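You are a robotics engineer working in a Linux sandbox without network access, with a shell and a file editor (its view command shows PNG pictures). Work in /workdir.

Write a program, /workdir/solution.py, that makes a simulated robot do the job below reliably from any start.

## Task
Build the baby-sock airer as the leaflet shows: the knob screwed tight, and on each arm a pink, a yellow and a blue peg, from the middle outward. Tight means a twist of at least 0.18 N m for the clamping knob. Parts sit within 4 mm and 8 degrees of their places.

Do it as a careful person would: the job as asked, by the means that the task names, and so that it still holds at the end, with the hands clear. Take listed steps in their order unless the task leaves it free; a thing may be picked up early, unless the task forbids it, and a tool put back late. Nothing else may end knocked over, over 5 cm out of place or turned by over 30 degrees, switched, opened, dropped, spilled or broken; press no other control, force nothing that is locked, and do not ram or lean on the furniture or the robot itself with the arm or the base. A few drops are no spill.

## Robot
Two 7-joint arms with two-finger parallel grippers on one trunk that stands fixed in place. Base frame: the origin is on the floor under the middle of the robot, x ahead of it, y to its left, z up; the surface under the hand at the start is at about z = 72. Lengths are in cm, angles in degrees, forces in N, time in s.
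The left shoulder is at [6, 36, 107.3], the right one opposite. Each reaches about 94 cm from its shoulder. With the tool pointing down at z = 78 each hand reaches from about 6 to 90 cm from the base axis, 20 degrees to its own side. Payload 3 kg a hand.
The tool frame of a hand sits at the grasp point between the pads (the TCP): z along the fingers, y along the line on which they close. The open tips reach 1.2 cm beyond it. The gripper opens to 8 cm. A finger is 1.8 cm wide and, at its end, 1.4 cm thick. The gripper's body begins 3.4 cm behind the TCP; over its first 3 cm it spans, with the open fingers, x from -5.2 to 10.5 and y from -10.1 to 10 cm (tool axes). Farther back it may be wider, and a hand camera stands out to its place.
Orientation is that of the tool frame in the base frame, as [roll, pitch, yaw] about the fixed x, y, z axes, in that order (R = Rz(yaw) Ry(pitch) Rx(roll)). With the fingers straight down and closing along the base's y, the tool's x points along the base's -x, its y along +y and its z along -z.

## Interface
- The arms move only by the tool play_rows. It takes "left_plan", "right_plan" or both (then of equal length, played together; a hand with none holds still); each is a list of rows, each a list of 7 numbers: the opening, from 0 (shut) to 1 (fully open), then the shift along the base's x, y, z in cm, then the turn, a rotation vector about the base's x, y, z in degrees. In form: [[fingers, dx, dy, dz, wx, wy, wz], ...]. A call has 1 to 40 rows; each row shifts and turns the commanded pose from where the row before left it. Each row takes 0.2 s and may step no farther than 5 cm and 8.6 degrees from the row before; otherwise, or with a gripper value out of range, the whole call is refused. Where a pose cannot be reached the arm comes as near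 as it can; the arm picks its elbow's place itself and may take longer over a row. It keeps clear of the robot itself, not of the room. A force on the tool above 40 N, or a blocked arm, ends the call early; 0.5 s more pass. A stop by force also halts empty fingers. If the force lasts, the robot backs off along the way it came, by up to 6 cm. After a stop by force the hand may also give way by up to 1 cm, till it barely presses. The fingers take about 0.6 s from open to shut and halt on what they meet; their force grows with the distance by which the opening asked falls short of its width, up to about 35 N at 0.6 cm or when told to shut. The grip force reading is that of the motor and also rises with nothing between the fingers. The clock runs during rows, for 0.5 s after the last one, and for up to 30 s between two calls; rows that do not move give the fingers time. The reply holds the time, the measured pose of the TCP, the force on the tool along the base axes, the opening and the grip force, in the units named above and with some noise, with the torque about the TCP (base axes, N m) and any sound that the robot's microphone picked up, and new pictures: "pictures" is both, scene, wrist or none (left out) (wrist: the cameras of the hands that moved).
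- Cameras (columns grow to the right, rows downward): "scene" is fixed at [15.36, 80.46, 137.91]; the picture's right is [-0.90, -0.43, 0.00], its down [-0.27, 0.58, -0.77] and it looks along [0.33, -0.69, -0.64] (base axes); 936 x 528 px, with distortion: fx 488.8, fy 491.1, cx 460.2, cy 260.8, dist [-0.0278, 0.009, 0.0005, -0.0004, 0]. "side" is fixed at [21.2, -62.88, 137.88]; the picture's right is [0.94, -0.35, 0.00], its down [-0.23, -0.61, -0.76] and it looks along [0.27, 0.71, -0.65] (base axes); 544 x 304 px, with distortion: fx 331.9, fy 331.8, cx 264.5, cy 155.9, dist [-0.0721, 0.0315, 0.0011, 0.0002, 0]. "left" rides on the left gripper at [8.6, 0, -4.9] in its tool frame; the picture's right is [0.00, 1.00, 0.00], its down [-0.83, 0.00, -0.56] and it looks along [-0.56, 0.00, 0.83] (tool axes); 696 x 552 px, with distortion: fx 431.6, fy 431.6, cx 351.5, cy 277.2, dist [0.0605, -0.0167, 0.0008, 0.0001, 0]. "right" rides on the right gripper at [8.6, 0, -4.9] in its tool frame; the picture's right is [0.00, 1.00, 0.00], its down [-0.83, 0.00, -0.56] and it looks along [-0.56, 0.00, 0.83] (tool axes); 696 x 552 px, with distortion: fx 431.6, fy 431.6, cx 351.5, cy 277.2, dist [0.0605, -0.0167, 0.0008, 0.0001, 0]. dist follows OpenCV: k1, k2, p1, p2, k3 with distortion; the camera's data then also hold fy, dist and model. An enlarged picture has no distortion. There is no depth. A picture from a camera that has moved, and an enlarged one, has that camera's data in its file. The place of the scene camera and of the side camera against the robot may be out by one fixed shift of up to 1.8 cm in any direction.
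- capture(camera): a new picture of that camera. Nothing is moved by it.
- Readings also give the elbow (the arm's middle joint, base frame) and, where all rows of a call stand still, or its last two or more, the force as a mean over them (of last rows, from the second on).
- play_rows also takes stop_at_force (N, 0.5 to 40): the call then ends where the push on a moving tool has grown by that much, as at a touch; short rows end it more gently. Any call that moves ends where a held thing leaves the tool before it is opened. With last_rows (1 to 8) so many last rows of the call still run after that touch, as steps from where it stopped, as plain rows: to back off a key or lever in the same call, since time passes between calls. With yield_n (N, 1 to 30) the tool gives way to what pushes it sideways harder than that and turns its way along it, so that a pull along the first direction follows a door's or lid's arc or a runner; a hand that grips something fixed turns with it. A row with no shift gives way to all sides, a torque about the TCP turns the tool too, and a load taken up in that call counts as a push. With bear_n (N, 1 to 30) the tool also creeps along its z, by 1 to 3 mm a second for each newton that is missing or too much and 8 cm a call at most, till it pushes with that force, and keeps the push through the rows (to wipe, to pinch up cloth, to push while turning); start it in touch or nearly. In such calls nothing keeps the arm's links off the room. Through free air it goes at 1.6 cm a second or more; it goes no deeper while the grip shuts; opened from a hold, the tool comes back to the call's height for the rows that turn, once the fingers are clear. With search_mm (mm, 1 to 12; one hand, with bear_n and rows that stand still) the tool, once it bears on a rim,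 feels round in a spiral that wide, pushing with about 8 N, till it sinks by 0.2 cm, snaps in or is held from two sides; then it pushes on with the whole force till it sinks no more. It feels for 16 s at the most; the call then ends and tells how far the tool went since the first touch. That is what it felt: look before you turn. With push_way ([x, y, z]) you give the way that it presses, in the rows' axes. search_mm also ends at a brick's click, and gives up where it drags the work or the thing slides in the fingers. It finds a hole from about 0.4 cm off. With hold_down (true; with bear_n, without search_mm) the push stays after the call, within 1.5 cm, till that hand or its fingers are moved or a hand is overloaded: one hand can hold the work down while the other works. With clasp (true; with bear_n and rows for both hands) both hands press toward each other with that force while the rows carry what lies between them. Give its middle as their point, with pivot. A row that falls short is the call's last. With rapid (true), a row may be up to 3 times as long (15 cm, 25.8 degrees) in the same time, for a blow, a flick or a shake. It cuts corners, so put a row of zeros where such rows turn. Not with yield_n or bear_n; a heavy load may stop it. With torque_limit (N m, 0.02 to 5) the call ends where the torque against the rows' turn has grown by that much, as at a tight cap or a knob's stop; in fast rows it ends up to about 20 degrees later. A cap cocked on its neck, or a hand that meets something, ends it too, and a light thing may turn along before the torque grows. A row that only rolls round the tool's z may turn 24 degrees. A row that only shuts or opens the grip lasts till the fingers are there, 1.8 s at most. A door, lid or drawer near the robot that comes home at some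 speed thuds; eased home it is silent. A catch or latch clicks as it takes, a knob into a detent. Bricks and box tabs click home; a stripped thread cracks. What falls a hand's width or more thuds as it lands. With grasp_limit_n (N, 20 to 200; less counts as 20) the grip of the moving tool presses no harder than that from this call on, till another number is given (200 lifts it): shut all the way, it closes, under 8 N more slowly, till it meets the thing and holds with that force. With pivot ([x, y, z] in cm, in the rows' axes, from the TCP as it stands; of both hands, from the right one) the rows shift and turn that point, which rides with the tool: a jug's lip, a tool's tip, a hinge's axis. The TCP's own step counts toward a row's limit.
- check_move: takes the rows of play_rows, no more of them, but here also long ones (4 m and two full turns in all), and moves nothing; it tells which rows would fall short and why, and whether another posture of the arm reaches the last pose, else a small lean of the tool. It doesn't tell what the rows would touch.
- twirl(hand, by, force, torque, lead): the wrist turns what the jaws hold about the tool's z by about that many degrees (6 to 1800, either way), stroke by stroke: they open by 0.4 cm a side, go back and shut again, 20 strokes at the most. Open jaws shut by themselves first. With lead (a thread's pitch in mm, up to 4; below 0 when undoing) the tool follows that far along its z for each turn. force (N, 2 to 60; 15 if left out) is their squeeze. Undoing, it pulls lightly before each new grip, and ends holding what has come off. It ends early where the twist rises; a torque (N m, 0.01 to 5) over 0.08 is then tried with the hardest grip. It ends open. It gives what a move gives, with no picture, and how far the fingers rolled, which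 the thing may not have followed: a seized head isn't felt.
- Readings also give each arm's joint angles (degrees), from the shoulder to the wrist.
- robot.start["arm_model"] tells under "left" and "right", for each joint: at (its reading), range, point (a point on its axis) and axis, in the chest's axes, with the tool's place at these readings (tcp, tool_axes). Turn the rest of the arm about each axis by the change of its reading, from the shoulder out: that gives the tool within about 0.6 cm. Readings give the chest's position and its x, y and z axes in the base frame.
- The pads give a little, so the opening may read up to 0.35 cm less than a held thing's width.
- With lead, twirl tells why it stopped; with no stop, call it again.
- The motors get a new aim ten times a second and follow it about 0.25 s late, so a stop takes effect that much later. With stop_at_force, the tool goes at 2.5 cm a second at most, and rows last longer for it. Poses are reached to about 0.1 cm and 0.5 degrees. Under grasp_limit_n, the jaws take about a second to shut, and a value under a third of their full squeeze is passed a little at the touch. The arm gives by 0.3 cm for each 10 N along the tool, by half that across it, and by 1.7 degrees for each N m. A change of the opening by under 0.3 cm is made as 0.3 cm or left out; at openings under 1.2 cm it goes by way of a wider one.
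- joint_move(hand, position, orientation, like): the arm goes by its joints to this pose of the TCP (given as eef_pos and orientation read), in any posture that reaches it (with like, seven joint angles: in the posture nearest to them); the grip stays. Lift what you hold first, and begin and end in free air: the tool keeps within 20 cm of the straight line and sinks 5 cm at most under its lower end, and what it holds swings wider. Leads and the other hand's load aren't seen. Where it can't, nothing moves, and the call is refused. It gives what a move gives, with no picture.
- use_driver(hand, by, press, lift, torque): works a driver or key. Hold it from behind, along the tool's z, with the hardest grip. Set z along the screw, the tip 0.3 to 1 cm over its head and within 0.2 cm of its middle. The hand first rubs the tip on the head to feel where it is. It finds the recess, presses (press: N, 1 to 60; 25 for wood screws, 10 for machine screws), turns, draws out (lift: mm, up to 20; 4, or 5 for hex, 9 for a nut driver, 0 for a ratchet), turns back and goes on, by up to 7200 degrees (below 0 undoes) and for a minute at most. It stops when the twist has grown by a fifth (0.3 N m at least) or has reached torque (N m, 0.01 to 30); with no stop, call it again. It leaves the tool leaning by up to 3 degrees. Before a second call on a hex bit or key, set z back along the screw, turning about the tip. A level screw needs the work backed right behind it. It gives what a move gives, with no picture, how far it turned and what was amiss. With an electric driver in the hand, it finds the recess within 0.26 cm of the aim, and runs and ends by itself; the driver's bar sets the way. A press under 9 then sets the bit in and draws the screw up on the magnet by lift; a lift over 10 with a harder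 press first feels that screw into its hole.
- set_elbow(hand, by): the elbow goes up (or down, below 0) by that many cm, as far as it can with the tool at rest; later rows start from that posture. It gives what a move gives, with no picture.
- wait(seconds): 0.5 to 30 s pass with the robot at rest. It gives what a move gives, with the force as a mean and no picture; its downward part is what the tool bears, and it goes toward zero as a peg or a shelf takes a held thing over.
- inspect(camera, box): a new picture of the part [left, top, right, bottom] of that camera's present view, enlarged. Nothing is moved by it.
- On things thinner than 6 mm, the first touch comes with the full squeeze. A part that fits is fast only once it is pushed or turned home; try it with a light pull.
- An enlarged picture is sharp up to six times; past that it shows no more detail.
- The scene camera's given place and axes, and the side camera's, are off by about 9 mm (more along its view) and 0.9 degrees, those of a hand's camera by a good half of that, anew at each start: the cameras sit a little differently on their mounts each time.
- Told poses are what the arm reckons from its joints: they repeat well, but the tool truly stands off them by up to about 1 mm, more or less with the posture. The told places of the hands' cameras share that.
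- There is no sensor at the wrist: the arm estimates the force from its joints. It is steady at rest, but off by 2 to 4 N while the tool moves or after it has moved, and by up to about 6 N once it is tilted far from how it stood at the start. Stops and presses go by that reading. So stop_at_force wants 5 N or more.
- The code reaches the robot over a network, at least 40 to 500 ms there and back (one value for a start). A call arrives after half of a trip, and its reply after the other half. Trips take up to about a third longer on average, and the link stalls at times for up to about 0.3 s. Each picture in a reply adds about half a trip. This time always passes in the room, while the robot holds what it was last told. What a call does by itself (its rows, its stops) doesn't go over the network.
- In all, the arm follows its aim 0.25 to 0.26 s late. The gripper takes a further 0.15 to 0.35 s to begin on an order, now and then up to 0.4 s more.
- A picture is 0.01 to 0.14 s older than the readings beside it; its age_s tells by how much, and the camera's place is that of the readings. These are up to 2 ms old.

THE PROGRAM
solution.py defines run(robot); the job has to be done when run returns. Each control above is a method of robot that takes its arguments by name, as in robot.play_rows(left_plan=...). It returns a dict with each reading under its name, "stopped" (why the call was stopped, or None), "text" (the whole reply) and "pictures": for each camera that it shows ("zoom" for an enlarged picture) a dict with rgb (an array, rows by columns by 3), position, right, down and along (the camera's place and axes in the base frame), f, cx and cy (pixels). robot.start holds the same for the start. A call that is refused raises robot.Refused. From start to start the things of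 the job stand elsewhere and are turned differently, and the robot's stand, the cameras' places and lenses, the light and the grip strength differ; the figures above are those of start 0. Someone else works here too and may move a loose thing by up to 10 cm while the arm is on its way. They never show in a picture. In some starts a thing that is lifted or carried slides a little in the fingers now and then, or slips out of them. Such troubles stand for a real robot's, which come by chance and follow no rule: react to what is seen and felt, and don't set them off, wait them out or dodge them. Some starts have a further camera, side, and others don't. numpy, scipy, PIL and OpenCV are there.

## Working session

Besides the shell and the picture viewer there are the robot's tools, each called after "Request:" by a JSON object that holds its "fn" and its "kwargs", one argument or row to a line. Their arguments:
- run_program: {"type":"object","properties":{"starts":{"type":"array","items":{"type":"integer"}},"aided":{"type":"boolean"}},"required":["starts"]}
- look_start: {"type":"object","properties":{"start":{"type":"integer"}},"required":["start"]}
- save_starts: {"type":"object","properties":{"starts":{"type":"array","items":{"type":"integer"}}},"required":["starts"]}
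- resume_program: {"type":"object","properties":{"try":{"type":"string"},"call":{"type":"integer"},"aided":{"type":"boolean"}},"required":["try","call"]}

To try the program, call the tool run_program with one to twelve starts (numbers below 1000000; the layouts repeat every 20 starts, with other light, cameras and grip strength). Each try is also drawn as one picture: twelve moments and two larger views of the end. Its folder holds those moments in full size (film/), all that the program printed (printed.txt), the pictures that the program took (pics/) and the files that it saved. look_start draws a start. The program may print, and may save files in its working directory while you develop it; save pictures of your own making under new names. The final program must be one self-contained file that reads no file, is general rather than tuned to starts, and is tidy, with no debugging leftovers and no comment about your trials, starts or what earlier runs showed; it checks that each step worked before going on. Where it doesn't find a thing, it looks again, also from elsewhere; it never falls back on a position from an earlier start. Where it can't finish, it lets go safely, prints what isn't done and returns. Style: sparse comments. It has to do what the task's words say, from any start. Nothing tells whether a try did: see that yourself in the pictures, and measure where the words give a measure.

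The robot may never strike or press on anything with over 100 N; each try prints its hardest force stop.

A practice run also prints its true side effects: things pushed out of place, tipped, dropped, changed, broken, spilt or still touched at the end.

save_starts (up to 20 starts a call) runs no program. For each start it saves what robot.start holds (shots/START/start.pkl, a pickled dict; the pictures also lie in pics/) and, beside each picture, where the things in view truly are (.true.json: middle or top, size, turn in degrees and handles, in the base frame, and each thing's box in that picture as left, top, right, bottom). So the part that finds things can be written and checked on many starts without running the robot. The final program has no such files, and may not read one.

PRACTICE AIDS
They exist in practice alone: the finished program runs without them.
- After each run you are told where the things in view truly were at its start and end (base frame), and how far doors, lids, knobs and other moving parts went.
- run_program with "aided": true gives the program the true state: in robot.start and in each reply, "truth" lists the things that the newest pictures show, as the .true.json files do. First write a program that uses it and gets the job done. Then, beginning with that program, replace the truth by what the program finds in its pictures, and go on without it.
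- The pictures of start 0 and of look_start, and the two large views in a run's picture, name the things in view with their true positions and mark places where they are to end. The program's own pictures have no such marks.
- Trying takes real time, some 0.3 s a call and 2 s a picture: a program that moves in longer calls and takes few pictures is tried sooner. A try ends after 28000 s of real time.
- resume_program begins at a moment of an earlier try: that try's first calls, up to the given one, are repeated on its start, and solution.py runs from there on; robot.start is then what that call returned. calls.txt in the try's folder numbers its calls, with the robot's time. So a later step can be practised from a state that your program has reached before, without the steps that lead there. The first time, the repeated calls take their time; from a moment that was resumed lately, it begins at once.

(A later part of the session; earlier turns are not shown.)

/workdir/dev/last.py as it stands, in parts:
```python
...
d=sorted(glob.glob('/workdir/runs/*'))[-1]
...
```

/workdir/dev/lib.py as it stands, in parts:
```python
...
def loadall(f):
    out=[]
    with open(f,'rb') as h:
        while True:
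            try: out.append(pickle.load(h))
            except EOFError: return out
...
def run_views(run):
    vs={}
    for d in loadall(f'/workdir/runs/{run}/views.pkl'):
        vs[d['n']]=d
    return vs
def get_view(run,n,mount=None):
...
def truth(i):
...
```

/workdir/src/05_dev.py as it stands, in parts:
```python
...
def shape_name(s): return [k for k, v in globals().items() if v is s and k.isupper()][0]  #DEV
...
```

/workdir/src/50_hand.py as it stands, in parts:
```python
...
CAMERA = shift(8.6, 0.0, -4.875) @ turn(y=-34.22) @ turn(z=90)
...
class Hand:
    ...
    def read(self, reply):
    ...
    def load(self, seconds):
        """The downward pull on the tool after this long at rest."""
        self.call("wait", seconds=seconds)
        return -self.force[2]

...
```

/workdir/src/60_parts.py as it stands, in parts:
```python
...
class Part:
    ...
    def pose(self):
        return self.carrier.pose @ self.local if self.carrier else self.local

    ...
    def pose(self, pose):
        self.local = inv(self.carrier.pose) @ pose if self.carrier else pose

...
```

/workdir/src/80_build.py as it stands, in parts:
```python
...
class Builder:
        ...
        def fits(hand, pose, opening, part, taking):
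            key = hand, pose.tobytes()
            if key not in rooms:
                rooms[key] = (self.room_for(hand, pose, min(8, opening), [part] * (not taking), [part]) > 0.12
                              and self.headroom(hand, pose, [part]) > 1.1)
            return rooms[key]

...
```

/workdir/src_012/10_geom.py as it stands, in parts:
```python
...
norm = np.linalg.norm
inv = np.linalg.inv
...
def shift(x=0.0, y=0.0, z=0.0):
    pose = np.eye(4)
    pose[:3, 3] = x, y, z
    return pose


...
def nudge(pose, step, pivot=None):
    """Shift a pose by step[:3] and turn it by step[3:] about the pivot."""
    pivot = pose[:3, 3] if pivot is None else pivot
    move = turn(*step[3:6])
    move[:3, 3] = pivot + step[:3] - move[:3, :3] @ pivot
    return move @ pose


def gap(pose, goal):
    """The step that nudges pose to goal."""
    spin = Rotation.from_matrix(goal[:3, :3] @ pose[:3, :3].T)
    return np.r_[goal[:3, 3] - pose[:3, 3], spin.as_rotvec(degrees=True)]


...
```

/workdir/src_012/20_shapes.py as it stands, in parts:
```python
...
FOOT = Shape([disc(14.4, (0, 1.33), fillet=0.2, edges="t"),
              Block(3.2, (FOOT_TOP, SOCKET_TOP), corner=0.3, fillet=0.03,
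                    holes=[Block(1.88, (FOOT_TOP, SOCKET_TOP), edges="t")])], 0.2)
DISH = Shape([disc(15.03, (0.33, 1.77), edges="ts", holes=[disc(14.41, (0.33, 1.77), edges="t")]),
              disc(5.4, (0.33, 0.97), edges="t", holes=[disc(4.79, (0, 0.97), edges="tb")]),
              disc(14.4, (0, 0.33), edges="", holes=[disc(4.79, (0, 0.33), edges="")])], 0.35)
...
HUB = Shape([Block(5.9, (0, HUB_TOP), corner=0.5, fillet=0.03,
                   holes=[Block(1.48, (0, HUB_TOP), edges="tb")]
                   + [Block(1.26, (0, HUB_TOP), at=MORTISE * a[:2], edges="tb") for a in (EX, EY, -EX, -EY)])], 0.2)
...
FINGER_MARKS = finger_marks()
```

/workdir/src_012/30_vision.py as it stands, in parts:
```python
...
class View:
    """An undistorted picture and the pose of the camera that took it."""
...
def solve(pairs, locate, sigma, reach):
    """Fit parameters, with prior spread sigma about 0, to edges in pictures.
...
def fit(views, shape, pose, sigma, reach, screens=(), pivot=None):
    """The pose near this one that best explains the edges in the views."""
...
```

```bash
cd /workdir && cat > /tmp/lens.py <<'E'
exec(open('/workdir/dev/lib.py').read())
def pixels(self, local):
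    p=local[..., :2] / np.maximum(local[..., 2:], 0.1)
    r2=np.minimum((p*p).sum(-1,keepdims=True),2)
    return p*(1+L[0]/100+L[1]/100*r2)*self.f+self.centre+L[2:4]*self.f/431.6
L=np.zeros(4); View.pixels=pixels
for r in sys.argv[1:]:
    vs=run_views(r)
    ns=[n for n,d in vs.items() if d['hand']=='left']
    mount=vs[ns[4]]['mount']
    print(r,gap(np.eye(4),mount))
    for n in ns[:6]:
        v=get_view(r,n,mount)
        pairs=[(v,m,()) for m in FINGER_MARKS]
        def locate(x): return [inv(CAMERA@nudge(mount,np.r_[x[:3],0,0,0]))@shift(y=s*(v.width/2+x[3])) for s in (1,-1)]
        x,c,h=solve(pairs,locate,[.3,.3,.3,.005],0.2)
        x2,c2,h2=solve(pairs,locate,[.3,.3,.3,.3],0.2)
        print('  ',n,v.width,x,[round(a.mean(),2) for a in h if len(a)],'| free width',x2,np.sqrt(np.diag(c2))[2:],[round(a.mean(),2) for a in h2 if len(a)])
E
python3 /tmp/lens.py 027_start20 027_start52 027_start57 012_start35 027_start33; cat dev/last.py; grep -h "grasp miss" -A1 runs/027_start*/log.txt | grep -o " l 1 .* w 5\.[0-9]*" | awk '{print $NF}' | tr '\n' ' '; for d in runs/027_start* runs/012_start*; do echo $d $(grep -m1 -A1 "grasp miss" $d/log.txt | tail -1 | grep -o " w [0-9.]*") $(grep "calibrate left" $d/log.txt | tail -1 | cut -d'[' -f4) $(grep -o -m3 " w [0-9.]*" $d/log.txt); done
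```

```text
027_start20 [-0.106 -0.738 -1.334 -0.211  0.139 -0.008]
   2 7.99 [0.002 0.008 0.017 0.   ] [np.float64(0.99), np.float64(0.99)] | free width [0.002 0.005 0.011 0.003] [0.056 0.031] [np.float64(0.99), np.float64(0.99)]
   5 2.95 [-0.005  0.005  0.002 -0.   ] [np.float64(1.0), np.float64(1.0)] | free width [-0.005  0.007  0.008 -0.002] [0.054 0.015] [np.float64(1.0), np.float64(1.0)]
   8 6.95 [ 0.002  0.003  0.01  -0.   ] [np.float64(1.0), np.float64(0.98)] | free width [ 0.002  0.003  0.011 -0.001] [0.056 0.028] [np.float64(1.0), np.float64(0.98)]
   12 6.64 [0.001 0.009 0.019 0.   ] [np.float64(1.0), np.float64(0.98)] | free width [0.001 0.002 0.006 0.007] [0.057 0.027] [np.float64(1.0), np.float64(0.98)]
   17 5.51 [-0.001 -0.009 -0.01   0.   ] [np.float64(0.9), np.float64(0.94)] | free width [-0.002 -0.024 -0.041  0.013] [0.059 0.024] [np.float64(0.89), np.float64(0.94)]
   24 5.51 [-0.002 -0.008 -0.008  0.   ] [np.float64(0.93), np.float64(0.96)] | free width [-0.002 -0.023 -0.039  0.013] [0.06  0.025] [np.float64(0.93), np.float64(0.96)]
027_start52 [ 0.853  0.168 -1.334  0.118 -0.112  0.348]
   2 8.01 [ 0.003  0.001 -0.     0.   ] [np.float64(1.0), np.float64(0.99)] | free width [ 0.005 -0.008 -0.026  0.015] [0.056 0.031] [np.float64(1.0), np.float64(0.99)]
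   5 3.01 [-0.005 -0.003 -0.004  0.   ] [np.float64(0.99), np.float64(0.99)] | free width [-0.003 -0.01  -0.023  0.006] [0.058 0.016] [np.float64(0.99), np.float64(0.99)]
   8 7.0 [-0.     0.008  0.023  0.001] [np.float64(1.0), np.float64(0.99)] | free width [ 0.005 -0.012 -0.031  0.028] [0.056 0.028] [np.float64(1.0), np.float64(0.99)]
   12 6.72 [ 0.003 -0.001 -0.004  0.001] [np.float64(1.0), np.float64(0.98)] | free width [ 0.008 -0.019 -0.051  0.023] [0.058 0.028] [np.float64(1.0), np.float64(0.98)]
   16 6.72 [ 0.003 -0.     0.001  0.001] [np.float64(0.95), np.float64(1.0)] | free width [ 0.008 -0.02  -0.051  0.026] [0.057 0.027] [np.float64(0.98), np.float64(1.0)]
   18 8.01 [ 0.007 -0.004  0.     0.   ] [np.float64(0.99), np.float64(0.99)] | free width [ 0.009 -0.015 -0.031  0.017] [0.061 0.033] [np.float64(0.99), np.float64(0.99)]
027_start57 [-0.357  0.01   0.196  0.452 -0.035  0.011]
   2 8.01 [ 0.005 -0.001 -0.003 -0.   ] [np.float64(0.93), np.float64(0.93)] | free width [ 0.005  0.002  0.005 -0.005] [0.079 0.051] [np.float64(0.93), np.float64(0.93)]
   5 2.99 [-0.005 -0.005 -0.013 -0.   ] [np.float64(0.99), np.float64(1.0)] | free width [-0.005 -0.002 -0.007 -0.002] [0.117 0.038] [np.float64(0.99), np.float64(1.0)]
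   8 6.99 [ 0.    -0.001 -0.    -0.   ] [np.float64(0.96), np.float64(0.97)] | free width [ 0.001  0.008  0.022 -0.013] [0.081 0.047] [np.float64(0.97), np.float64(0.97)]
   12 6.7 [-0.    -0.006 -0.012 -0.   ] [np.float64(0.96), np.float64(0.97)] | free width [ 0.001  0.009  0.027 -0.022] [0.083 0.047] [np.float64(0.99), np.float64(0.96)]
   17 5.37 [-0.002  0.01   0.006 -0.   ] [np.float64(0.89), np.float64(0.97)] | free width [ 0.003  0.046  0.095 -0.043] [0.093 0.044] [np.float64(0.88), np.float64(0.99)]
   22 6.38 [-0.    -0.001 -0.001 -0.   ] [np.float64(0.96), np.float64(0.96)] | free width [ 0.001  0.007  0.018 -0.011] [0.085 0.046] [np.float64(0.97), np.float64(0.96)]
012_start35 [ 0.353 -0.052 -0.294  0.384  0.247  0.434]
   2 7.99 [ 0.003  0.    -0.001  0.   ] [np.float64(1.0), np.float64(1.0)] | free width [ 0.004 -0.008 -0.02   0.012] [0.049 0.03 ] [np.float64(1.0), np.float64(1.0)]
   5 3.0 [-0.003  0.001  0.003  0.   ] [np.float64(1.0), np.float64(1.0)] | free width [-0.003 -0.004 -0.009  0.004] [0.048 0.015] [np.float64(1.0), np.float64(1.0)]
   8 6.99 [0.    0.006 0.015 0.   ] [np.float64(1.0), np.float64(0.9)] | free width [ 0.001 -0.005 -0.013  0.016] [0.057 0.032] [np.float64(1.0), np.float64(0.9)]
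   12 6.7 [0.001 0.001 0.003 0.   ] [np.float64(1.0), np.float64(1.0)] | free width [ 0.002 -0.01  -0.021  0.014] [0.049 0.027] [np.float64(0.99), np.float64(0.99)]
   17 5.48 [ 0.002 -0.012 -0.014  0.001] [np.float64(0.99), np.float64(0.93)] | free width [ 0.008 -0.079 -0.143  0.06 ] [0.057 0.026] [np.float64(1.0), np.float64(0.98)]
   22 6.47 [ 0.001 -0.     0.002  0.001] [np.float64(1.0), np.float64(0.9)] | free width [ 0.002 -0.016 -0.035  0.02 ] [0.054 0.028] [np.float64(1.0), np.float64(0.93)]
027_start33 [-0.594  0.263  1.373  0.059 -0.371  0.172]
   2 8.0 [ 0.005 -0.002 -0.006 -0.   ] [np.float64(0.81), np.float64(0.97)] | free width [ 0.006  0.001  0.001 -0.005] [0.097 0.067] [np.float64(0.81), np.float64(0.97)]
   5 3.02 [-0.005 -0.006 -0.014 -0.   ] [np.float64(0.98), np.float64(0.98)] | free width [-0.002  0.008  0.021 -0.013] [0.1   0.037] [np.float64(1.0), np.float64(1.0)]
   8 7.02 [ 0.004 -0.005 -0.008 -0.   ] [np.float64(0.8), np.float64(0.95)] | free width [ 0.005  0.001  0.007 -0.01 ] [0.08  0.052] [np.float64(0.8), np.float64(0.95)]
   12 6.72 [ 0.004 -0.008 -0.004  0.   ] [np.float64(0.91), np.float64(0.98)] | free width [ 0.003 -0.009 -0.006  0.001] [0.079 0.05 ] [np.float64(0.91), np.float64(0.98)]
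   17 5.42 [-0.001 -0.001 -0.016 -0.   ] [np.float64(0.89), np.float64(0.97)] | free width [ 0.004  0.024  0.035 -0.029] [0.093 0.051] [np.float64(0.87), np.float64(0.97)]
   19 5.42 [-0.001 -0.016 -0.006  0.   ] [np.float64(0.97), np.float64(1.0)] | free width [-0.011 -0.066 -0.116  0.062] [0.088 0.048] [np.float64(0.98), np.float64(0.98)]
exec(open('/workdir/dev/lib.py').read())
d=sorted(glob.glob('/workdir/runs/*'))[-1]
fs=sorted(glob.glob(d+'/pics/*.png'),key=lambda g:int(g.split('/')[-1].split('_')[0]))[-int(sys.argv[1]):]
print(fs)
sheet([cv2.imread(f)[:,:,::-1] for f in fs],3,460)
5.51 5.36 5.51 5.29 5.42 5.47 5.27 5.38 5.47 5.47 5.81 5.46 5.83 5.43 5.88 5.45 5.84 5.42 5.88 5.34 5.82 5.49 5.84 5.51 5.85 5.37 5.88 5.46 5.84 5.51 5.85 runs/027_start20 w 5.51 -0.28] w 7.99 w 2.95 w 6.95
runs/027_start23 w 5.47 -0.04] w 7.99 w 2.99 w 7.0
runs/027_start24 w 5.46 -0.03] w 8.0 w 3.04 w 7.04
runs/027_start28 w 6.68 -0.09] w 8.0 w 2.98 w 6.98
runs/027_start29 w 5.45 -0.07] w 8.0 w 3.04 w 7.04
runs/027_start33 w 5.42 -0.07] w 8.0 w 3.02 w 7.02
runs/027_start38 w 5.34 -0.04] w 8.0 w 2.98 w 6.98
runs/027_start50 w 5.49 -0.01] w 8.01 w 3.04 w 7.03
runs/027_start52 w 6.72 -0.16] w 8.01 w 3.01 w 7.0
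runs/027_start57 w 5.37 -0.02] w 8.01 w 2.99 w 6.99
runs/027_start64 w 5.46 -0.07] w 8.0 w 3.02 w 7.03
runs/027_start70 w 5.51 -0.08] w 8.02 w 2.96 w 6.99
runs/012_start21 w 5.45 -0.02] w 8.0 w 3.01 w 7.01
runs/012_start25 w 5.3 -0.04] w 7.99 w 2.99 w 7.0
runs/012_start26 w 5.39 -0.04] w 8.0 w 2.96 w 6.96
runs/012_start27 w 5.45 -0.08] w 7.99 w 3.04 w 7.04
runs/012_start30 w 5.47 -0.02] w 7.99 w 3.03 w 7.04
runs/012_start32 w 5.38 -0.07] w 8.0 w 2.98 w 6.97
runs/012_start35 w 5.48 -0.14] w 7.99 w 3.0 w 6.99
runs/012_start36 w 5.48 -0.03] w 8.0 w 2.96 w 6.96
runs/012_start37 w 5.47 0.01] w 7.99 w 2.95 w 6.98
runs/012_start42 w 5.49 -0.01] w 8.01 w 3.04 w 7.05
runs/012_start44 w 5.36 -0.04] w 8.0 w 3.04 w 7.04
runs/012_start59 w 5.47 -0.1] w 8.0 w 3.0 w 7.0
```

```bash
cd /workdir && cat > /tmp/lens2.py <<'E'
exec(open('/workdir/dev/lib.py').read())
def pixels(self, local):
    p=local[..., :2] / np.maximum(local[..., 2:], 0.1)
    r2=np.minimum((p*p).sum(-1,keepdims=True),2)
    return p*(1+L[0]/100+L[1]/100*r2)*self.f+self.centre+L[2:4]*self.f/431.6
L=np.zeros(4); View.pixels=pixels
for r in sys.argv[1:]:
    vs=run_views(r); st=int(r.split('start')[1])
    ns=[n for n,d in vs.items() if d['hand']=='left']
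    mount=vs[ns[4]]['mount']
    print(r,gap(np.eye(4),mount))
    T=[(s,p) for s,p in truth(st) if s in (DISH,HUB,FOOT)]
    views=[get_view(r,n,mount) for n in ns[:4]]
    for v in views:
        for s,p in T:
            f=fit([v],s,p,(0.5,0.5,1,0.1,0.1,1),0.5)
            if f.count>100: print('   ',v.n,shape_name(s),round(f.share,2),f.count,f.pose[:3,3]-p[:3,3],'dist',round(norm(p[:3,3]-v.pose[:3,3])), 'cam', v.pose[:3,:3].T@(f.pose[:3,3]-p[:3,3]))
E
python3 /tmp/lens2.py 027_start20 027_start57 012_start35 027_start33
```

```text
027_start20 [-0.106 -0.738 -1.334 -0.211  0.139 -0.008]
    2 FOOT 0.92 289 [-0.079 -0.091 -0.421] dist 58 cam [-0.094 -0.119  0.411]
    2 DISH 0.77 381 [-0.108  0.048 -0.266] dist 55 cam [ 0.046 -0.134  0.254]
    2 HUB 0.88 344 [-0.13   0.04  -0.271] dist 59 cam [ 0.038 -0.155  0.258]
    5 DISH 0.75 379 [-0.     0.134 -0.24 ] dist 43 cam [0.056 0.011 0.269]
    5 HUB 0.86 333 [-0.023  0.127 -0.305] dist 43 cam [ 0.074 -0.031  0.321]
    8 DISH 0.78 379 [-0.082 -0.006 -0.286] dist 45 cam [-0.067 -0.163  0.24 ]
    8 HUB 0.85 361 [-0.096 -0.009 -0.291] dist 41 cam [-0.079 -0.171  0.242]
    12 DISH 0.97 380 [ 0.059 -0.003 -0.186] dist 17 cam [ 0.026 -0.062  0.183]
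027_start57 [-0.357  0.01   0.196  0.452 -0.035  0.011]
    2 FOOT 0.93 287 [-0.14  -0.192 -0.112] dist 58 cam [-0.192 -0.149  0.1  ]
    2 DISH 0.77 380 [-0.031 -0.057  0.037] dist 55 cam [-0.058 -0.028 -0.04 ]
    2 HUB 0.85 331 [-0.083  0.02  -0.083] dist 57 cam [ 0.019 -0.09   0.076]
    5 DISH 0.85 379 [ 0.013 -0.059  0.035] dist 43 cam [-0.037 -0.03  -0.052]
    5 HUB 0.9 352 [-0.025  0.002 -0.041] dist 42 cam [ 0.024 -0.024  0.034]
    8 DISH 0.79 379 [-0.016  0.012  0.022] dist 44 cam [-0.004 -0.009 -0.028]
    8 HUB 0.83 344 [-0.052  0.031 -0.006] dist 40 cam [-0.019 -0.055 -0.018]
    12 DISH 0.97 380 [0.008 0.042 0.073] dist 16 cam [ 0.029  0.013 -0.078]
012_start35 [ 0.353 -0.052 -0.294  0.384  0.247  0.434]
    2 FOOT 0.95 281 [ 0.086 -0.225 -0.248] dist 56 cam [-0.225  0.066  0.254]
    2 DISH 0.71 380 [ 0.045 -0.039 -0.033] dist 55 cam [-0.039  0.043  0.036]
    2 HUB 0.92 356 [-0.041 -0.025 -0.394] dist 55 cam [-0.026 -0.074  0.389]
    5 DISH 0.81 379 [ 0.085 -0.026  0.008] dist 46 cam [-0.088  0.015 -0.003]
    5 HUB 0.92 353 [ 0.066 -0.082 -0.093] dist 42 cam [-0.095 -0.078  0.066]
    8 FOOT 0.89 247 [ 0.139 -0.221 -0.102] dist 61 cam [-0.034  0.195  0.198]
    8 DISH 0.77 378 [ 0.076 -0.029 -0.041] dist 47 cam [0.04  0.048 0.067]
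    8 HUB 0.81 352 [ 0.045 -0.122 -0.051] dist 42 cam [-0.043  0.091  0.096]
    12 DISH 0.97 381 [ 0.044 -0.018  0.076] dist 16 cam [ 0.008  0.081 -0.036]
027_start33 [-0.594  0.263  1.373  0.059 -0.371  0.172]
    2 FOOT 0.91 313 [-0.217 -0.111 -0.23 ] dist 53 cam [-0.11  -0.237  0.21 ]
    2 DISH 0.79 378 [-0.154  0.02  -0.06 ] dist 58 cam [ 0.02  -0.159  0.045]
    2 HUB 0.86 338 [-0.122  0.031  0.007] dist 58 cam [ 0.03  -0.121 -0.019]
    5 DISH 0.83 379 [-0.054 -0.016 -0.03 ] dist 43 cam [ 0.042 -0.046  0.011]
    5 HUB 0.84 359 [-0.032  0.043 -0.138] dist 40 cam [ 0.048 -0.033  0.136]
    8 DISH 0.81 379 [-0.117  0.07  -0.021] dist 43 cam [-0.045 -0.126 -0.034]
    8 HUB 0.92 356 [-0.067  0.104  0.057] dist 41 cam [ 0.014 -0.089 -0.102]
    12 DISH 0.98 369 [-0.07   0.073  0.029] dist 15 cam [ 0.028 -0.064 -0.078]
```

```bash
cd /workdir && for d in runs/027_start* runs/012_start*; do echo $d $(grep "calibrate left" $d/log.txt | tail -1 | cut -d'[' -f3,4) $(grep -A4 "grasp miss" $d/log.txt | grep -A4 -B1 " l 1 .* w 5" | grep -m1 "dish share" | cut -d'[' -f3); done
cat > /tmp/lens3.py <<'E'
exec(open('/workdir/dev/lib.py').read())
def pixels(self, local):
    p=local[..., :2] / np.maximum(local[..., 2:], 0.1)
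    r2=np.minimum((p*p).sum(-1,keepdims=True),2)
    return p*(1+L[0]/100+L[1]/100*r2)*self.f+self.centre+L[2:4]*self.f/431.6
L=np.zeros(4); View.pixels=pixels
for r in sys.argv[1:]:
    L[:]=0
    vs=run_views(r); st=int(r.split('start')[1])
    ns=[n for n,d in vs.items() if d['hand']=='left']
    mount=vs[ns[4]]['mount']
    print(r,gap(np.eye(4),mount))
    T=[(s,p) for s,p in truth(st) if s in (DISH,HUB,FOOT)]
    views=[get_view(r,n,mount) for n in ns[:5]]
    held=[f for f in loadall(f'/workdir/runs/{r}/fits.pkl') if f['n']==ns[4] and f['name']=='dish'][0]['pose']
    pairs=[(v,m,()) for v in views[:4] for m in FINGER_MARKS]+[(v,s,v.fingers) for v in views[:4] for s,p in T]+[(views[4],DISH,views[4].fingers)]
    def locate(x):
        L[:]=x[7:11]
        seat=nudge(mount,x[:6]); E=x[17:17+24].reshape(-1,6); P=x[41:].reshape(-1,6)
        out=[inv(CAMERA@seat)@shift(y=s*v.width/2) for v in views[:4] for s in (1,-1)]
        out+=[inv(nudge(v.told@seat,e))@shift(z=x[6])@nudge(p,d) for v,e in zip(views,E) for (s,p),d in zip(T,P)]
        return out+[inv(views[4].told@seat)@nudge(held,x[11:17])]
    for ls in ([1e-3]*4,[1,5,1e-3,1e-3],[1,5,5,5]):
        x,c,h=solve(pairs,locate,[.5,.5,.7,.4,.4,.4,.5]+ls+[.3,.3,.5,1,1,1]+[0.04]*24+[.4,.4,.03,.1,.1,1]*len(T),0.5)
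        print('  mount',x[:6],'table',x[6:7],'lens',x[7:11],'held',x[11:16],np.array([a.mean() for a in h if len(a)]).round(2))
E
python3 /tmp/lens3.py 027_start20 027_start57 012_start35 027_start33
```

```text
runs/027_start20 -0.11 -0.74 -1.33 -0.21 0.14 -0.01] [-0.28] -0.08 0.1 0.29 -0.05 0.04 0. ] at
runs/027_start23 -0.03 -0.25 0.7 0.2 0.16 0.46] [-0.04] 0. 0.03 0.01 0.05 0.05 0. ] at
runs/027_start24 0.25 -0.22 0.59 0.19 0.01 0.14] [-0.03] -0.01 0.04 0.01 0.06 -0.02 -0. ] at
runs/027_start28 -0.54 -0.06 -0.61 0.22 0.09 0.01] [-0.09] -0.07 0.02 0.01 0.04 -0.14 -0. ] at
runs/027_start29 0.05 -0.06 0.44 -0.22 -0. 0.11] [-0.07] 0. 0.01 -0.01 0.12 0.09 -0. ] at
runs/027_start33 -0.59 0.26 1.37 0.06 -0.37 0.17] [-0.07] 0.02 -0.04 0.01 0. -0.06 0. ] at
runs/027_start38 0.23 -0.29 -0.43 0.09 0.2 0.21] [-0.04] 0. -0.03 -0.01 0.17 -0.07 0. ] at
runs/027_start50 -0.38 -0.12 -0.58 0.16 0.23 0.02] [-0.01] 0.02 -0.03 -0.01 0.14 0.07 -0. ] at
runs/027_start52 0.85 0.17 -1.33 0.12 -0.11 0.35] [-0.16] -0.15 0.06 0.14 -0.01 0.16 0. ] at
runs/027_start57 -0.36 0.01 0.2 0.45 -0.03 0.01] [-0.02] 0.01 -0.08 0.02 0.1 0.23 -0. ] at
runs/027_start64 0.15 -0.24 -0.59 0.24 0.04 -0.1 ] [-0.07] -0. 0.02 -0.02 0.16 0.05 0. ] at
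runs/027_start70 0.28 0.08 -0.38 0.37 0.15 0.12] [-0.08] -0.01 0.07 -0. 0.04 0.05 -0. ] at
runs/012_start21 -0.09 0.22 0.05 0.47 0.02 -0.33] [-0.02] -0.02 0.05 -0.02 0.18 0.06 -0. ] at
runs/012_start25 0.23 -0.54 0.32 -0.08 -0.3 -0. ] [-0.04] 0. 0.01 -0. 0.14 0.01 0. ] at
runs/012_start26 0.4 0.04 -0.18 -0.2 0.42 0.14] [-0.04] 0.02 0.02 0.01 -0.09 0.07 0. ] at
runs/012_start27 0.73 -0.55 -0.82 -0.07 -0.32 0.11] [-0.08] -0. 0.01 0.05 0.18 0.05 0. ] at
runs/012_start30 0.68 0.32 -1.01 0.6 -0.11 -0.33] [-0.02] -0. 0.01 0.02 0.02 0.21 -0. ] at
runs/012_start32 -0.02 0.4 -0.45 0.45 0.03 0.01] [-0.07] 0.01 -0.03 0.03 -0.03 0.09 0. ] at
runs/012_start35 0.35 -0.05 -0.29 0.38 0.25 0.43] [-0.14] -0.05 0.07 -0.05 0.15 0.12 -0. ] at
runs/012_start36 -0.25 0.1 0.47 0.15 -0.18 0.2 ] [-0.03] -0. 0.01 0.01 0.14 0.01 0. ] at
runs/012_start37 -0.16 -0.43 0.42 -0.49 -0.18 0.45] [0.01] -0.04 0.06 -0.01 0.13 0.1 -0. ] at
runs/012_start42 -0.17 -0.58 -0.11 -0.44 -0. 0.44] [-0.01] 0.01 -0.02 0.01 0.13 0.03 0. ] at
runs/012_start44 -0.23 -0.13 0.03 -0.04 -0.53 -0.31] [-0.04] -0.01 -0.02 0.02 0.06 0.05 0. ] at
runs/012_start59 -0.2 -0.2 0.46 -0.27 -0.45 0.32] [-0.1] 0. -0.04 0. -0.03 -0.07 0. ] at
027_start20 [-0.106 -0.738 -1.334 -0.211  0.139 -0.008]
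  mount [ 0.001  0.001  0.014 -0.024 -0.007 -0.001] table [-0.288] lens [-0.  0. -0. -0.] held [ 0.006 -0.007 -0.006 -0.012 -0.001] [0.99 0.99 1.   1.   1.   0.98 1.   0.98 0.92 0.77 0.88 0.75 0.86 1.   0.78 0.85 0.97 0.89]
  mount [ 0.001 -0.003  0.042 -0.041 -0.006 -0.001] table [-0.197] lens [-0.387  0.244 -0.    -0.   ] held [ 0.013 -0.014 -0.01  -0.078 -0.067] [0.99 0.99 1.   1.   1.   0.98 1.   0.98 0.92 0.76 0.89 0.75 0.86 1.   0.78 0.85 0.97 0.89]
  mount [-0.005 -0.009  0.04   0.05  -0.068  0.006] table [-0.165] lens [-0.419  0.187 -0.826 -0.965] held [ 0.007 -0.012 -0.008 -0.087 -0.049] [0.99 0.99 1.   1.   1.   0.98 1.   0.98 0.91 0.77 0.88 0.75 0.86 1.   0.78 0.85 0.97 0.89]
027_start57 [-0.357  0.01   0.196  0.452 -0.035  0.011]
  mount [-0.01  -0.008 -0.002 -0.039  0.037 -0.042] table [0.011] lens [-0. -0. -0. -0.] held [-0.002  0.003  0.003 -0.05  -0.007] [0.93 0.9  0.99 1.   0.96 0.99 0.97 0.97 0.93 0.77 0.85 0.84 0.9  1.   0.8  0.84 0.97 0.88]
  mount [-0.011 -0.009  0.01  -0.047  0.038 -0.045] table [0.032] lens [-0.067 -0.123 -0.    -0.   ] held [-0.002 -0.002  0.    -0.078  0.02 ] [0.93 0.9  1.   1.   0.96 0.99 0.96 0.97 0.93 0.77 0.85 0.85 0.89 1.   0.8  0.83 0.97 0.88]
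  mount [-0.014 -0.011  0.007  0.006  0.005 -0.04 ] table [0.05] lens [-0.098 -0.11  -0.481 -0.511] held [-0.003  0.003  0.004 -0.055  0.008] [0.93 0.89 0.99 1.   0.96 0.99 0.97 0.97 0.93 0.77 0.85 0.85 0.9  1.   0.8  0.84 0.97 0.88]
012_start35 [ 0.353 -0.052 -0.294  0.384  0.247  0.434]
  mount [ 0.003  0.012  0.001  0.057 -0.001  0.031] table [-0.053] lens [-0. -0. -0. -0.] held [ 0.002 -0.001 -0.002  0.079  0.033] [1.   1.   1.   1.   1.   0.91 0.99 0.99 0.95 0.71 0.92 0.88 0.81 0.9  0.89 0.77 0.81 0.97 0.67 0.89]
  mount [ 0.003  0.012  0.022  0.055 -0.001  0.035] table [0.009] lens [-0.241  0.026 -0.    -0.   ] held [ 0.005 -0.007 -0.004  0.032 -0.003] [1.   1.   1.   1.   1.   0.91 0.99 0.99 0.95 0.71 0.92 0.88 0.81 0.9  0.89 0.77 0.81 0.97 0.56 0.91]
  mount [ 0.001  0.006  0.021  0.151 -0.022  0.028] table [0.039] lens [-0.313  0.013 -0.257 -0.978] held [ 0.001 -0.001  0.     0.035  0.034] [1.   1.   1.   1.   1.   0.9  0.99 0.99 0.95 0.71 0.92 0.81 0.81 0.9  0.89 0.77 0.8  0.97 0.56 0.89]
027_start33 [-0.594  0.263  1.373  0.059 -0.371  0.172]
  mount [-0.001 -0.009 -0.002 -0.039  0.005 -0.015] table [-0.042] lens [-0.  0. -0. -0.] held [-0.     0.004  0.002 -0.04  -0.011] [0.88 0.95 1.   1.   0.82 0.95 0.91 0.95 0.91 0.79 0.86 0.83 0.85 1.   0.81 0.92 0.98 0.9 ]
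  mount [-0.004 -0.009 -0.003 -0.043  0.02  -0.023] table [-0.028] lens [-0.085  0.159 -0.    -0.   ] held [-0.001  0.005  0.004 -0.053 -0.018] [0.88 0.95 1.   1.   0.8  0.95 0.91 0.95 0.91 0.79 0.86 0.83 0.84 1.   0.81 0.92 0.98 0.9 ]
  mount [-0.005 -0.014 -0.006  0.035  0.004 -0.033] table [-0.002] lens [-0.108  0.141 -0.195 -0.866] held [-0.003  0.011  0.008 -0.019  0.002] [0.85 0.95 1.   1.   0.8  0.95 0.91 0.95 0.91 0.79 0.86 0.83 0.85 1.   0.81 0.92 0.98 0.9 ]
```

```bash
cd /workdir && sed -n '/===== dish/,/===== arm/p' runs/027_start52/log.txt | cut -c1-170 | grep -v "cand\|suspect" | tail -62; echo; sed -n '/===== dish/,/===== mast/p' runs/027_start57/log.txt | cut -c1-170
```

```text
[26 54]     . play_ l 1 [46.78 40.53 74.19] F [-0.3  1.8 -2.8] w 5.51 q [ -3  25  -2 150   7   4 -11]  
[27 56]     . play_ l 3 [46.78 40.51 76.52] F [ 0.1  0.8 -0.9] w 5.51 q [ -2  20  -3 152   6   8 -10]  
[28 59]     . play_ l 12 [53.44  8.07 90.38] F [-0.3  0.  -4. ] w 5.51 q [ 21  14  10 127  -5  38  15]  
[29 59]   fit 29 dish share 0.88 of 221 moved [-0.15  0.06  0.14 -0.01  0.16  0.  ] at [53.55  8.12 89.5 ]
[29 59]   fit 29 foot share 0.90 of 140 moved [-0.1  -0.08 -0.13 -0.19 -0.1  -0.2 ] at [52.13 13.27 74.18]
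[30 62]     . play_ l 10 [52.06 13.24 78.9 ] F [-1.5  0.3  0. ] w 5.51 q [ 21  25   4 134  -6  21  11]  
[30 62]   line up [-0.13 -0.06  3.79]
[31 63]     . play_ l 1 [52.16 13.27 78.56] F [-0.8  1.1 -0.7] w 5.51 q [ 21  26   4 133  -6  21  11]  
[31 63]   line up [-0.04  0.    3.45]
[32 66]     . play_ l 13 [52.18 13.2  75.29] F [-1.   2.  -1.3] w 5.51 q [ 22  31   3 132  -7  16  12] stopped in row 13 (left hand): the force on the tool changed by as 
[32 66]   lower [ 0.   -0.04  0.18] [-1.   2.  -1.3]
[33 67]     . play_ l 1 [52.18 13.2  75.3 ] F [-0.4  2.  -1.4] w 6.49 q [ 22  31   3 132  -7  16  12]  
[34 69]     . play_ l 4 [52.14 13.21 82.28] F [ 0.2  0.4 -2.4] w 6.49 q [ 20  20   5 135  -5  24  11]  
[35 69]   fit 35 dish share 0.96 of 327 moved [ 0.11 -0.08  0.04  0.26  0.17 -0.  ] at [52.24 13.19 74.4 ]
[35 69]   seated [ 0.13 -0.04  0.04  0.19  0.25 -0.  ] 0.96
[35 69] ===== mast
[35 69] choose mast left 1.39 lean 12 12 yaw -180 site [ 0.06 -0.   14.04] spare 1.3 short 0
[36 71]     . play_ l 7 [38.22 32.53 93.45] F [-1.  -1.2 -3.9] w 2.7 q [  7 -20  -2 160   1  52   5]  
[37 71]   fit 37 mast share 0.76 of 292 moved [-0.01 -0.01  0.06 -0.29 -0.16 -1.01] at [38.11 32.51 80.82]
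[38 75]     . play_ l 15 [38.15 32.57 86.54] F [ 1.3  1.7 -2.4] w 2.7 q [  8  -8  -2 162   2  38   4]  
[38 75]   grasp miss [ 0.01 -0.06 -0.03 -0.05 -0.27 -0.16]
[39 76]     . play_ l 1 [38.15 32.56 86.55] F [ 1.6  1.6 -2.3] w 1.38 q [  8  -8  -2 162   1  38   4]  
[40 78]     . play_ l 4 [38.15 32.54 90.16] F [-0.8  2.1 -1. ] w 1.38 q [  7 -14  -2 161   1  45   4]  
[41 81]     . play_ l 10 [52.19 13.29 91.37] F [-1.5  1.3 -2.9] w 1.38 q [ 19  12   9 126 -11  52 -29]  
[42 81]   fit 42 mast share 0.66 of 258 moved [-0.06  0.11  0.12  0.19  0.29 -0.14] at [52.2  13.35 85.6 ]
[42 81]   fit 42 foot share 0.91 of 113 moved [-0.11 -0.02  0.14  0.35  0.24  0.29] at [52.03 13.25 74.32]
[43 82]     . play_ l 1 [52.   13.25 91.24] F [-1.4  1.  -3.2] w 1.38 q [ 20  12   9 127 -12  52 -28]  
[43 82]   line up [-0.27  0.02  3.66]
[44 83]     . play_ l 1 [52.08 13.06 91.02] F [-1.3  1.9 -1.7] w 1.38 q [ 19  13   9 126 -11  52 -28]  
[44 83]   line up [ 0.06 -0.13  3.44]
[45 84]     . play_ l 1 [52.15 13.09 90.9 ] F [-0.8  1.2 -2. ] w 1.38 q [ 19  13   9 127 -12  51 -28]  
[45 84]   line up [0.07 0.07 3.32]
[46 87]     . play_ l 12 [52.09 13.07 87.68] F [ 0.2  2.3 -1.3] w 1.38 q [ 20  16   9 127 -13  48 -26] stopped in row 12 (left hand): the force on the tool changed by as 
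[46 87]   lower [-0.06 -0.02  0.1 ] [ 0.2  2.3 -1.3]
[47 88]     . play_ l 1 [52.09 13.07 87.68] F [ 1.4  2.4 -1.6] w 2.38 q [ 20  16   9 127 -13  48 -26]  
[48 90]     . play_ l 4 [52.16 13.15 94.64] F [ 1.3  0.2 -2.6] w 2.38 q [ 19   9  10 125 -11  56 -29]  
[49 90]   fit 49 mast share 0.71 of 308 moved [ 0.   -0.01 -0.03 -0.23 -0.16 -0.34] at [52.05 13.24 81.94]
[49 90]   seated [ 0.05  0.01 -0.03  0.05 -0.27 -0.34] 0.71
[49 90] ===== hub
[49 90] choose hub left 0.47 lean 0 0 yaw 90 site [ 0.   -0.    2.05] spare 1.3 short 0
[50 93]     . play_ l 10 [37.05 48.06 78.35] F [ 1.4  0.9 -3.7] w 7.19 q [-16  11  -3 166   7   4 -62]  
[51 93]   fit 51 hub share 1.00 of 287 moved [-0.02 -0.04  0.04 -0.03 -0.04  0.04] at [37.08 48.08 73.48]
[52 96]     . play_ l 9 [37.12 48.06 74.45] F [-0.2  1.4 -1.5] w 7.19 q [-20  21   1 163   7  -4 -62]  
[52 96]   grasp miss [-0.04  0.02 -0.02 -0.21 -0.06  0.08]
[53 97]     . play_ l 1 [37.13 48.06 74.41] F [-1.1  1.4 -2.1] w 5.85 q [-20  21   1 163   7  -4 -62]  
[54 99]     . play_ l 3 [37.07 48.05 76.68] F [ 1.3  0.9 -3.5] w 5.85 q [-19  15  -1 165   7   0 -62]  
[55 102]     . play_ l 12 [52.17 13.1  95.31] F [ 2.   2.1 -2.8] w 5.85 q [ 15   4  12 133  -1  43 -38]  
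[56 102]   fit 56 hub share 0.98 of 264 moved [-0.05  0.09  0.15  0.22  0.36  0.22] at [52.2  13.2  94.35]
[56 102]   fit 56 mast share 0.74 of 170 moved [ 0.01  0.01 -0.01 -0.16  0.02 -0.09] at [52.05 13.24 81.93]
[57 103]     . play_ l 2 [51.97 13.3  92.86] F [ 1.4  0.9 -1.4] w 5.85 q [ 15   6  11 135  -1  39 -38]  
[57 103]   line up [-0.08  0.17  5.33]
[58 104]     . play_ l 1 [52.17 13.11 92.63] F [ 1.5  0.4 -0.9] w 5.85 q [ 15   7  11 134  -2  39 -37]  
[58 104]   line up [ 0.03 -0.07  5.1 ]
[59 105]     . play_ l 1 [52.05 13.24 92.4 ] F [ 2.3  0.8 -1.3] w 5.85 q [ 15   7  11 134  -2  39 -38]  
[59 105]   line up [-0.03  0.1   4.87]
[60 110]     . play_ l 18 [52.13 13.12 87.64] F [-0.1  3.1 -2.8] w 5.85 q [ 15  13  11 135  -4  32 -36] stopped in row 18 (left hand): the force on the tool changed by as
[60 110]   lower [ 0.   -0.03  0.11] [-0.1  3.1 -2.8]
[61 111]     . play_ l 1 [52.13 13.12 87.64] F [ 0.   3.  -3.1] w 6.83 q [ 15  13  11 135  -4  32 -36]  
[62 112]     . play_ l 4 [52.12 13.13 94.67] F [ 1.6  1.8 -3.1] w 6.83 q [ 14   4  12 134  -1  42 -38]  
[63 112]   fit 63 hub share 1.00 of 270 moved [ 0.03 -0.06 -0.08  0.37  0.07 -0.04] at [52.09 13.21 86.66]
[63 112]   seated [ 0.01 -0.06 -0.08  0.37 -0.09 -0.04] 1.0
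[63 112] ===== arm

[9 20] ===== dish
[9 20] choose dish left 0.18 lean 0 0 yaw 120 site [0.   0.   1.72] spare 1.3 short 0
[10 32]     . play_ r 8 [ 39.95 -49.97 108.  ] F [ 1.3  0.4 -1.6] w 6.99 q [ -7 -34 -14 149  -8  64 -16]  
[11 34]     . play_ l 7 [53.11 44.9  81.18] F [-0.1  0.7  0.9] w 6.7 q [  8  19 -17 141  15  21 -81]  
[12 34]   fit 12 dish share 0.97 of 380 moved [ 0.01  0.08  0.07 -0.05  0.11  0.  ] at [53.01 45.04 73.46]
[13 38]     . play_ l 15 [53.1  45.   74.36] F [ 1.3 -0.2  1.5] w 6.7 q [  3  30 -10 137  22  14 -87]  
[13 38]   grasp miss [-0.09  0.04 -0.07 -0.15  0.29 -0.01]
[14 40]     . play_ l 1 [53.08 44.99 74.32] F [ 1.2 -0.2  0.5] w 5.37 q [  3  30 -10 137  22  14 -87]  
[15 41]     . play_ l 3 [53.04 44.95 76.61] F [ 0.7  0.3 -1.7] w 5.37 q [  5  26 -12 139  20  16 -86]  
[16 45]     . play_ l 14 [49.49  0.59 87.41] F [0.8 1.2 0.4] w 5.37 q [ 42  19  -3 125   2  35 -45]  
[17 45]   fit 17 dish share 0.88 of 164 moved [ 0.01 -0.08  0.02  0.1   0.23 -0.  ] at [49.5   0.61 86.56]
[17 45]   fit 17 foot share 0.91 of 114 moved [ 0.12 -0.14  0.03  0.12 -0.06 -0.19] at [48.76  6.82 74.33]
[18 47]     . play_ l 9 [48.77  6.8  78.91] F [0.3 0.3 0.1] w 5.37 q [ 39  26  -4 133   5  22 -52]  
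[18 47]   line up [ 0.01 -0.01  3.56]
[19 51]     . play_ l 13 [48.72  6.76 75.4 ] F [ 0.7 -1.1  0.8] w 5.37 q [ 38  31  -3 131   5  17 -53] stopped in row 13 (left hand): the force on the tool changed by as 
[19 51]   lower [-0.01 -0.07  0.05] [ 0.7 -1.1  0.8]
[20 52]     . play_ l 1 [48.72  6.76 75.4 ] F [ 0.4 -1.1  0.3] w 6.38 q [ 38  31  -3 131   5  17 -53]  
[21 54]     . play_ l 4 [48.73  6.78 82.35] F [ 0.4  1.  -0.8] w 6.38 q [ 39  20  -4 134   3  25 -52]  
[22 54]   fit 22 dish share 0.95 of 327 moved [-0.07 -0.    0.04 -0.04  0.06 -0.  ] at [48.7   6.81 74.55]
[22 54]   seated [-0.06 -0.03  0.04 -0.06  0.04 -0.  ] 0.95
[22 54] ===== mast
```

```bash
cd /workdir && python3 - <<'E'
exec(open('/workdir/dev/lib.py').read())
for st in range(20):
    class R: start=pickle.load(open(f'/workdir/shots/{st}/start.pkl','rb'))
    out=[]
    for n in ('left','right'):
        h=Hand(R,n); out.append(gap(np.eye(4),inv(h.pose@CAMERA)@View(R.start['pictures'][n]).told))
    print(st,*out)
E
grep -n "told\|CAMERA\|View(" src/*.py | cut -c1-170
```

```text
0 [ 0.03   0.028  0.013 -0.066  0.109 -0.036] [ 0.088  0.037  0.05  -0.053  0.038 -0.072]
1 [ 0.025  0.044 -0.031  0.071 -0.102  0.088] [ 0.065  0.06   0.071  0.05  -0.138  0.097]
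2 [-0.048 -0.024 -0.005  0.057 -0.022 -0.088] [-0.075 -0.022  0.015  0.055 -0.039 -0.003]
3 [-0.025 -0.056 -0.026  0.042  0.049  0.15 ] [-0.04  -0.091 -0.044  0.066  0.046  0.071]
4 [ 0.    -0.022 -0.021 -0.017 -0.061 -0.046] [-0.01  -0.088 -0.03  -0.021 -0.069  0.003]
5 [ 0.045  0.002 -0.023  0.037 -0.012 -0.006] [ 0.06  -0.014 -0.015 -0.001 -0.005 -0.006]
6 [-0.024  0.031 -0.009 -0.009  0.042  0.058] [-0.015  0.041  0.046  0.053 -0.022  0.024]
7 [ 0.045 -0.026 -0.03  -0.055 -0.085  0.007] [ 0.07  -0.086 -0.052 -0.091 -0.074 -0.016]
8 [-0.05  -0.008 -0.024 -0.091 -0.01   0.02 ] [-0.1   -0.031  0.009 -0.058 -0.049  0.078]
9 [ 0.04   0.016  0.029  0.045  0.005 -0.068] [ 0.1   -0.003  0.004  0.033 -0.001 -0.038]
10 [-0.015  0.067 -0.009  0.074  0.038  0.115] [-0.07   0.083  0.074  0.009  0.035  0.018]
11 [-0.01   0.076  0.015  0.002 -0.062 -0.012] [ 0.03   0.074  0.069  0.012 -0.037 -0.023]
12 [-0.04  -0.018 -0.012  0.042 -0.026 -0.105] [-0.07  -0.086 -0.016 -0.014 -0.018 -0.072]
13 [ 0.054  0.01  -0.017  0.053 -0.038 -0.1  ] [ 0.095  0.036  0.018  0.025 -0.012 -0.061]
14 [ 0.04   0.047  0.038 -0.006  0.047 -0.111] [ 0.08   0.049  0.088 -0.012  0.025 -0.12 ]
15 [-0.048 -0.036 -0.018 -0.03   0.16   0.01 ] [-0.12  -0.022  0.015 -0.015  0.141  0.011]
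16 [-0.01  -0.023 -0.04   0.13  -0.056 -0.008] [ 0.01  -0.078 -0.01   0.069 -0.015 -0.044]
17 [-0.01   0.061  0.035  0.012  0.011  0.035] [-0.03   0.084  0.033  0.015  0.026 -0.005]
18 [ 0.03  -0.025  0.001 -0.034 -0.074  0.087] [-0.054 -0.069 -0.041 -0.063 -0.029  0.067]
19 [ 0.03  -0.027 -0.049 -0.004  0.109 -0.054] [ 0.03  -0.046 -0.019 -0.069  0.093 -0.046]
src/30_vision.py:19:        self.told = shift(*picture["position"])
src/30_vision.py:20:        self.told[:3, :3] = Rotation.from_matrix(axes).as_matrix()
src/30_vision.py:21:        self.pose = self.told @ mount
src/50_hand.py:5:CAMERA = shift(8.6, 0.0, -4.875) @ turn(y=-34.22) @ turn(z=90)
src/50_hand.py:167:            local = apply(inv(self.pose @ CAMERA @ self.mount), points)
src/50_hand.py:177:        view = View(picture, self.mount)
src/50_hand.py:178:        self.pose = view.told @ inv(CAMERA)
src/50_hand.py:185:        camera = turn(z=yaw) @ turn(y=lean) @ DOWN @ CAMERA
src/50_hand.py:187:        return camera @ inv(CAMERA)
src/80_build.py:159:            local = [inv(CAMERA @ seat) @ shift(y=side * (view.width / 2 + error[6]))
src/80_build.py:161:            cameras = [inv(nudge(view.told @ seat, error)) for view, error in zip(views, errors)]
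src/80_build.py:169:            view.pose = view.told @ hand.mount
src/80_build.py:182:            local = inv(CAMERA) @ shift(y=side * view.width / 2)
src/80_build.py:252:                    hidden = hidden_by(self.table.solids(), target + square(2, 2), (pose @ CAMERA)[:3, 3]).mean()
src/80_build.py:267:                if all(view.pose[:3, 2] @ (pose @ CAMERA)[:3, 2] < 0.8 for view in views):
src/80_build.py:516:        view, ranked = View(hand.robot.start["pictures"][hand.name]), []
src/80_build.py:521:                view.pose = pose @ CAMERA @ hand.mount
```

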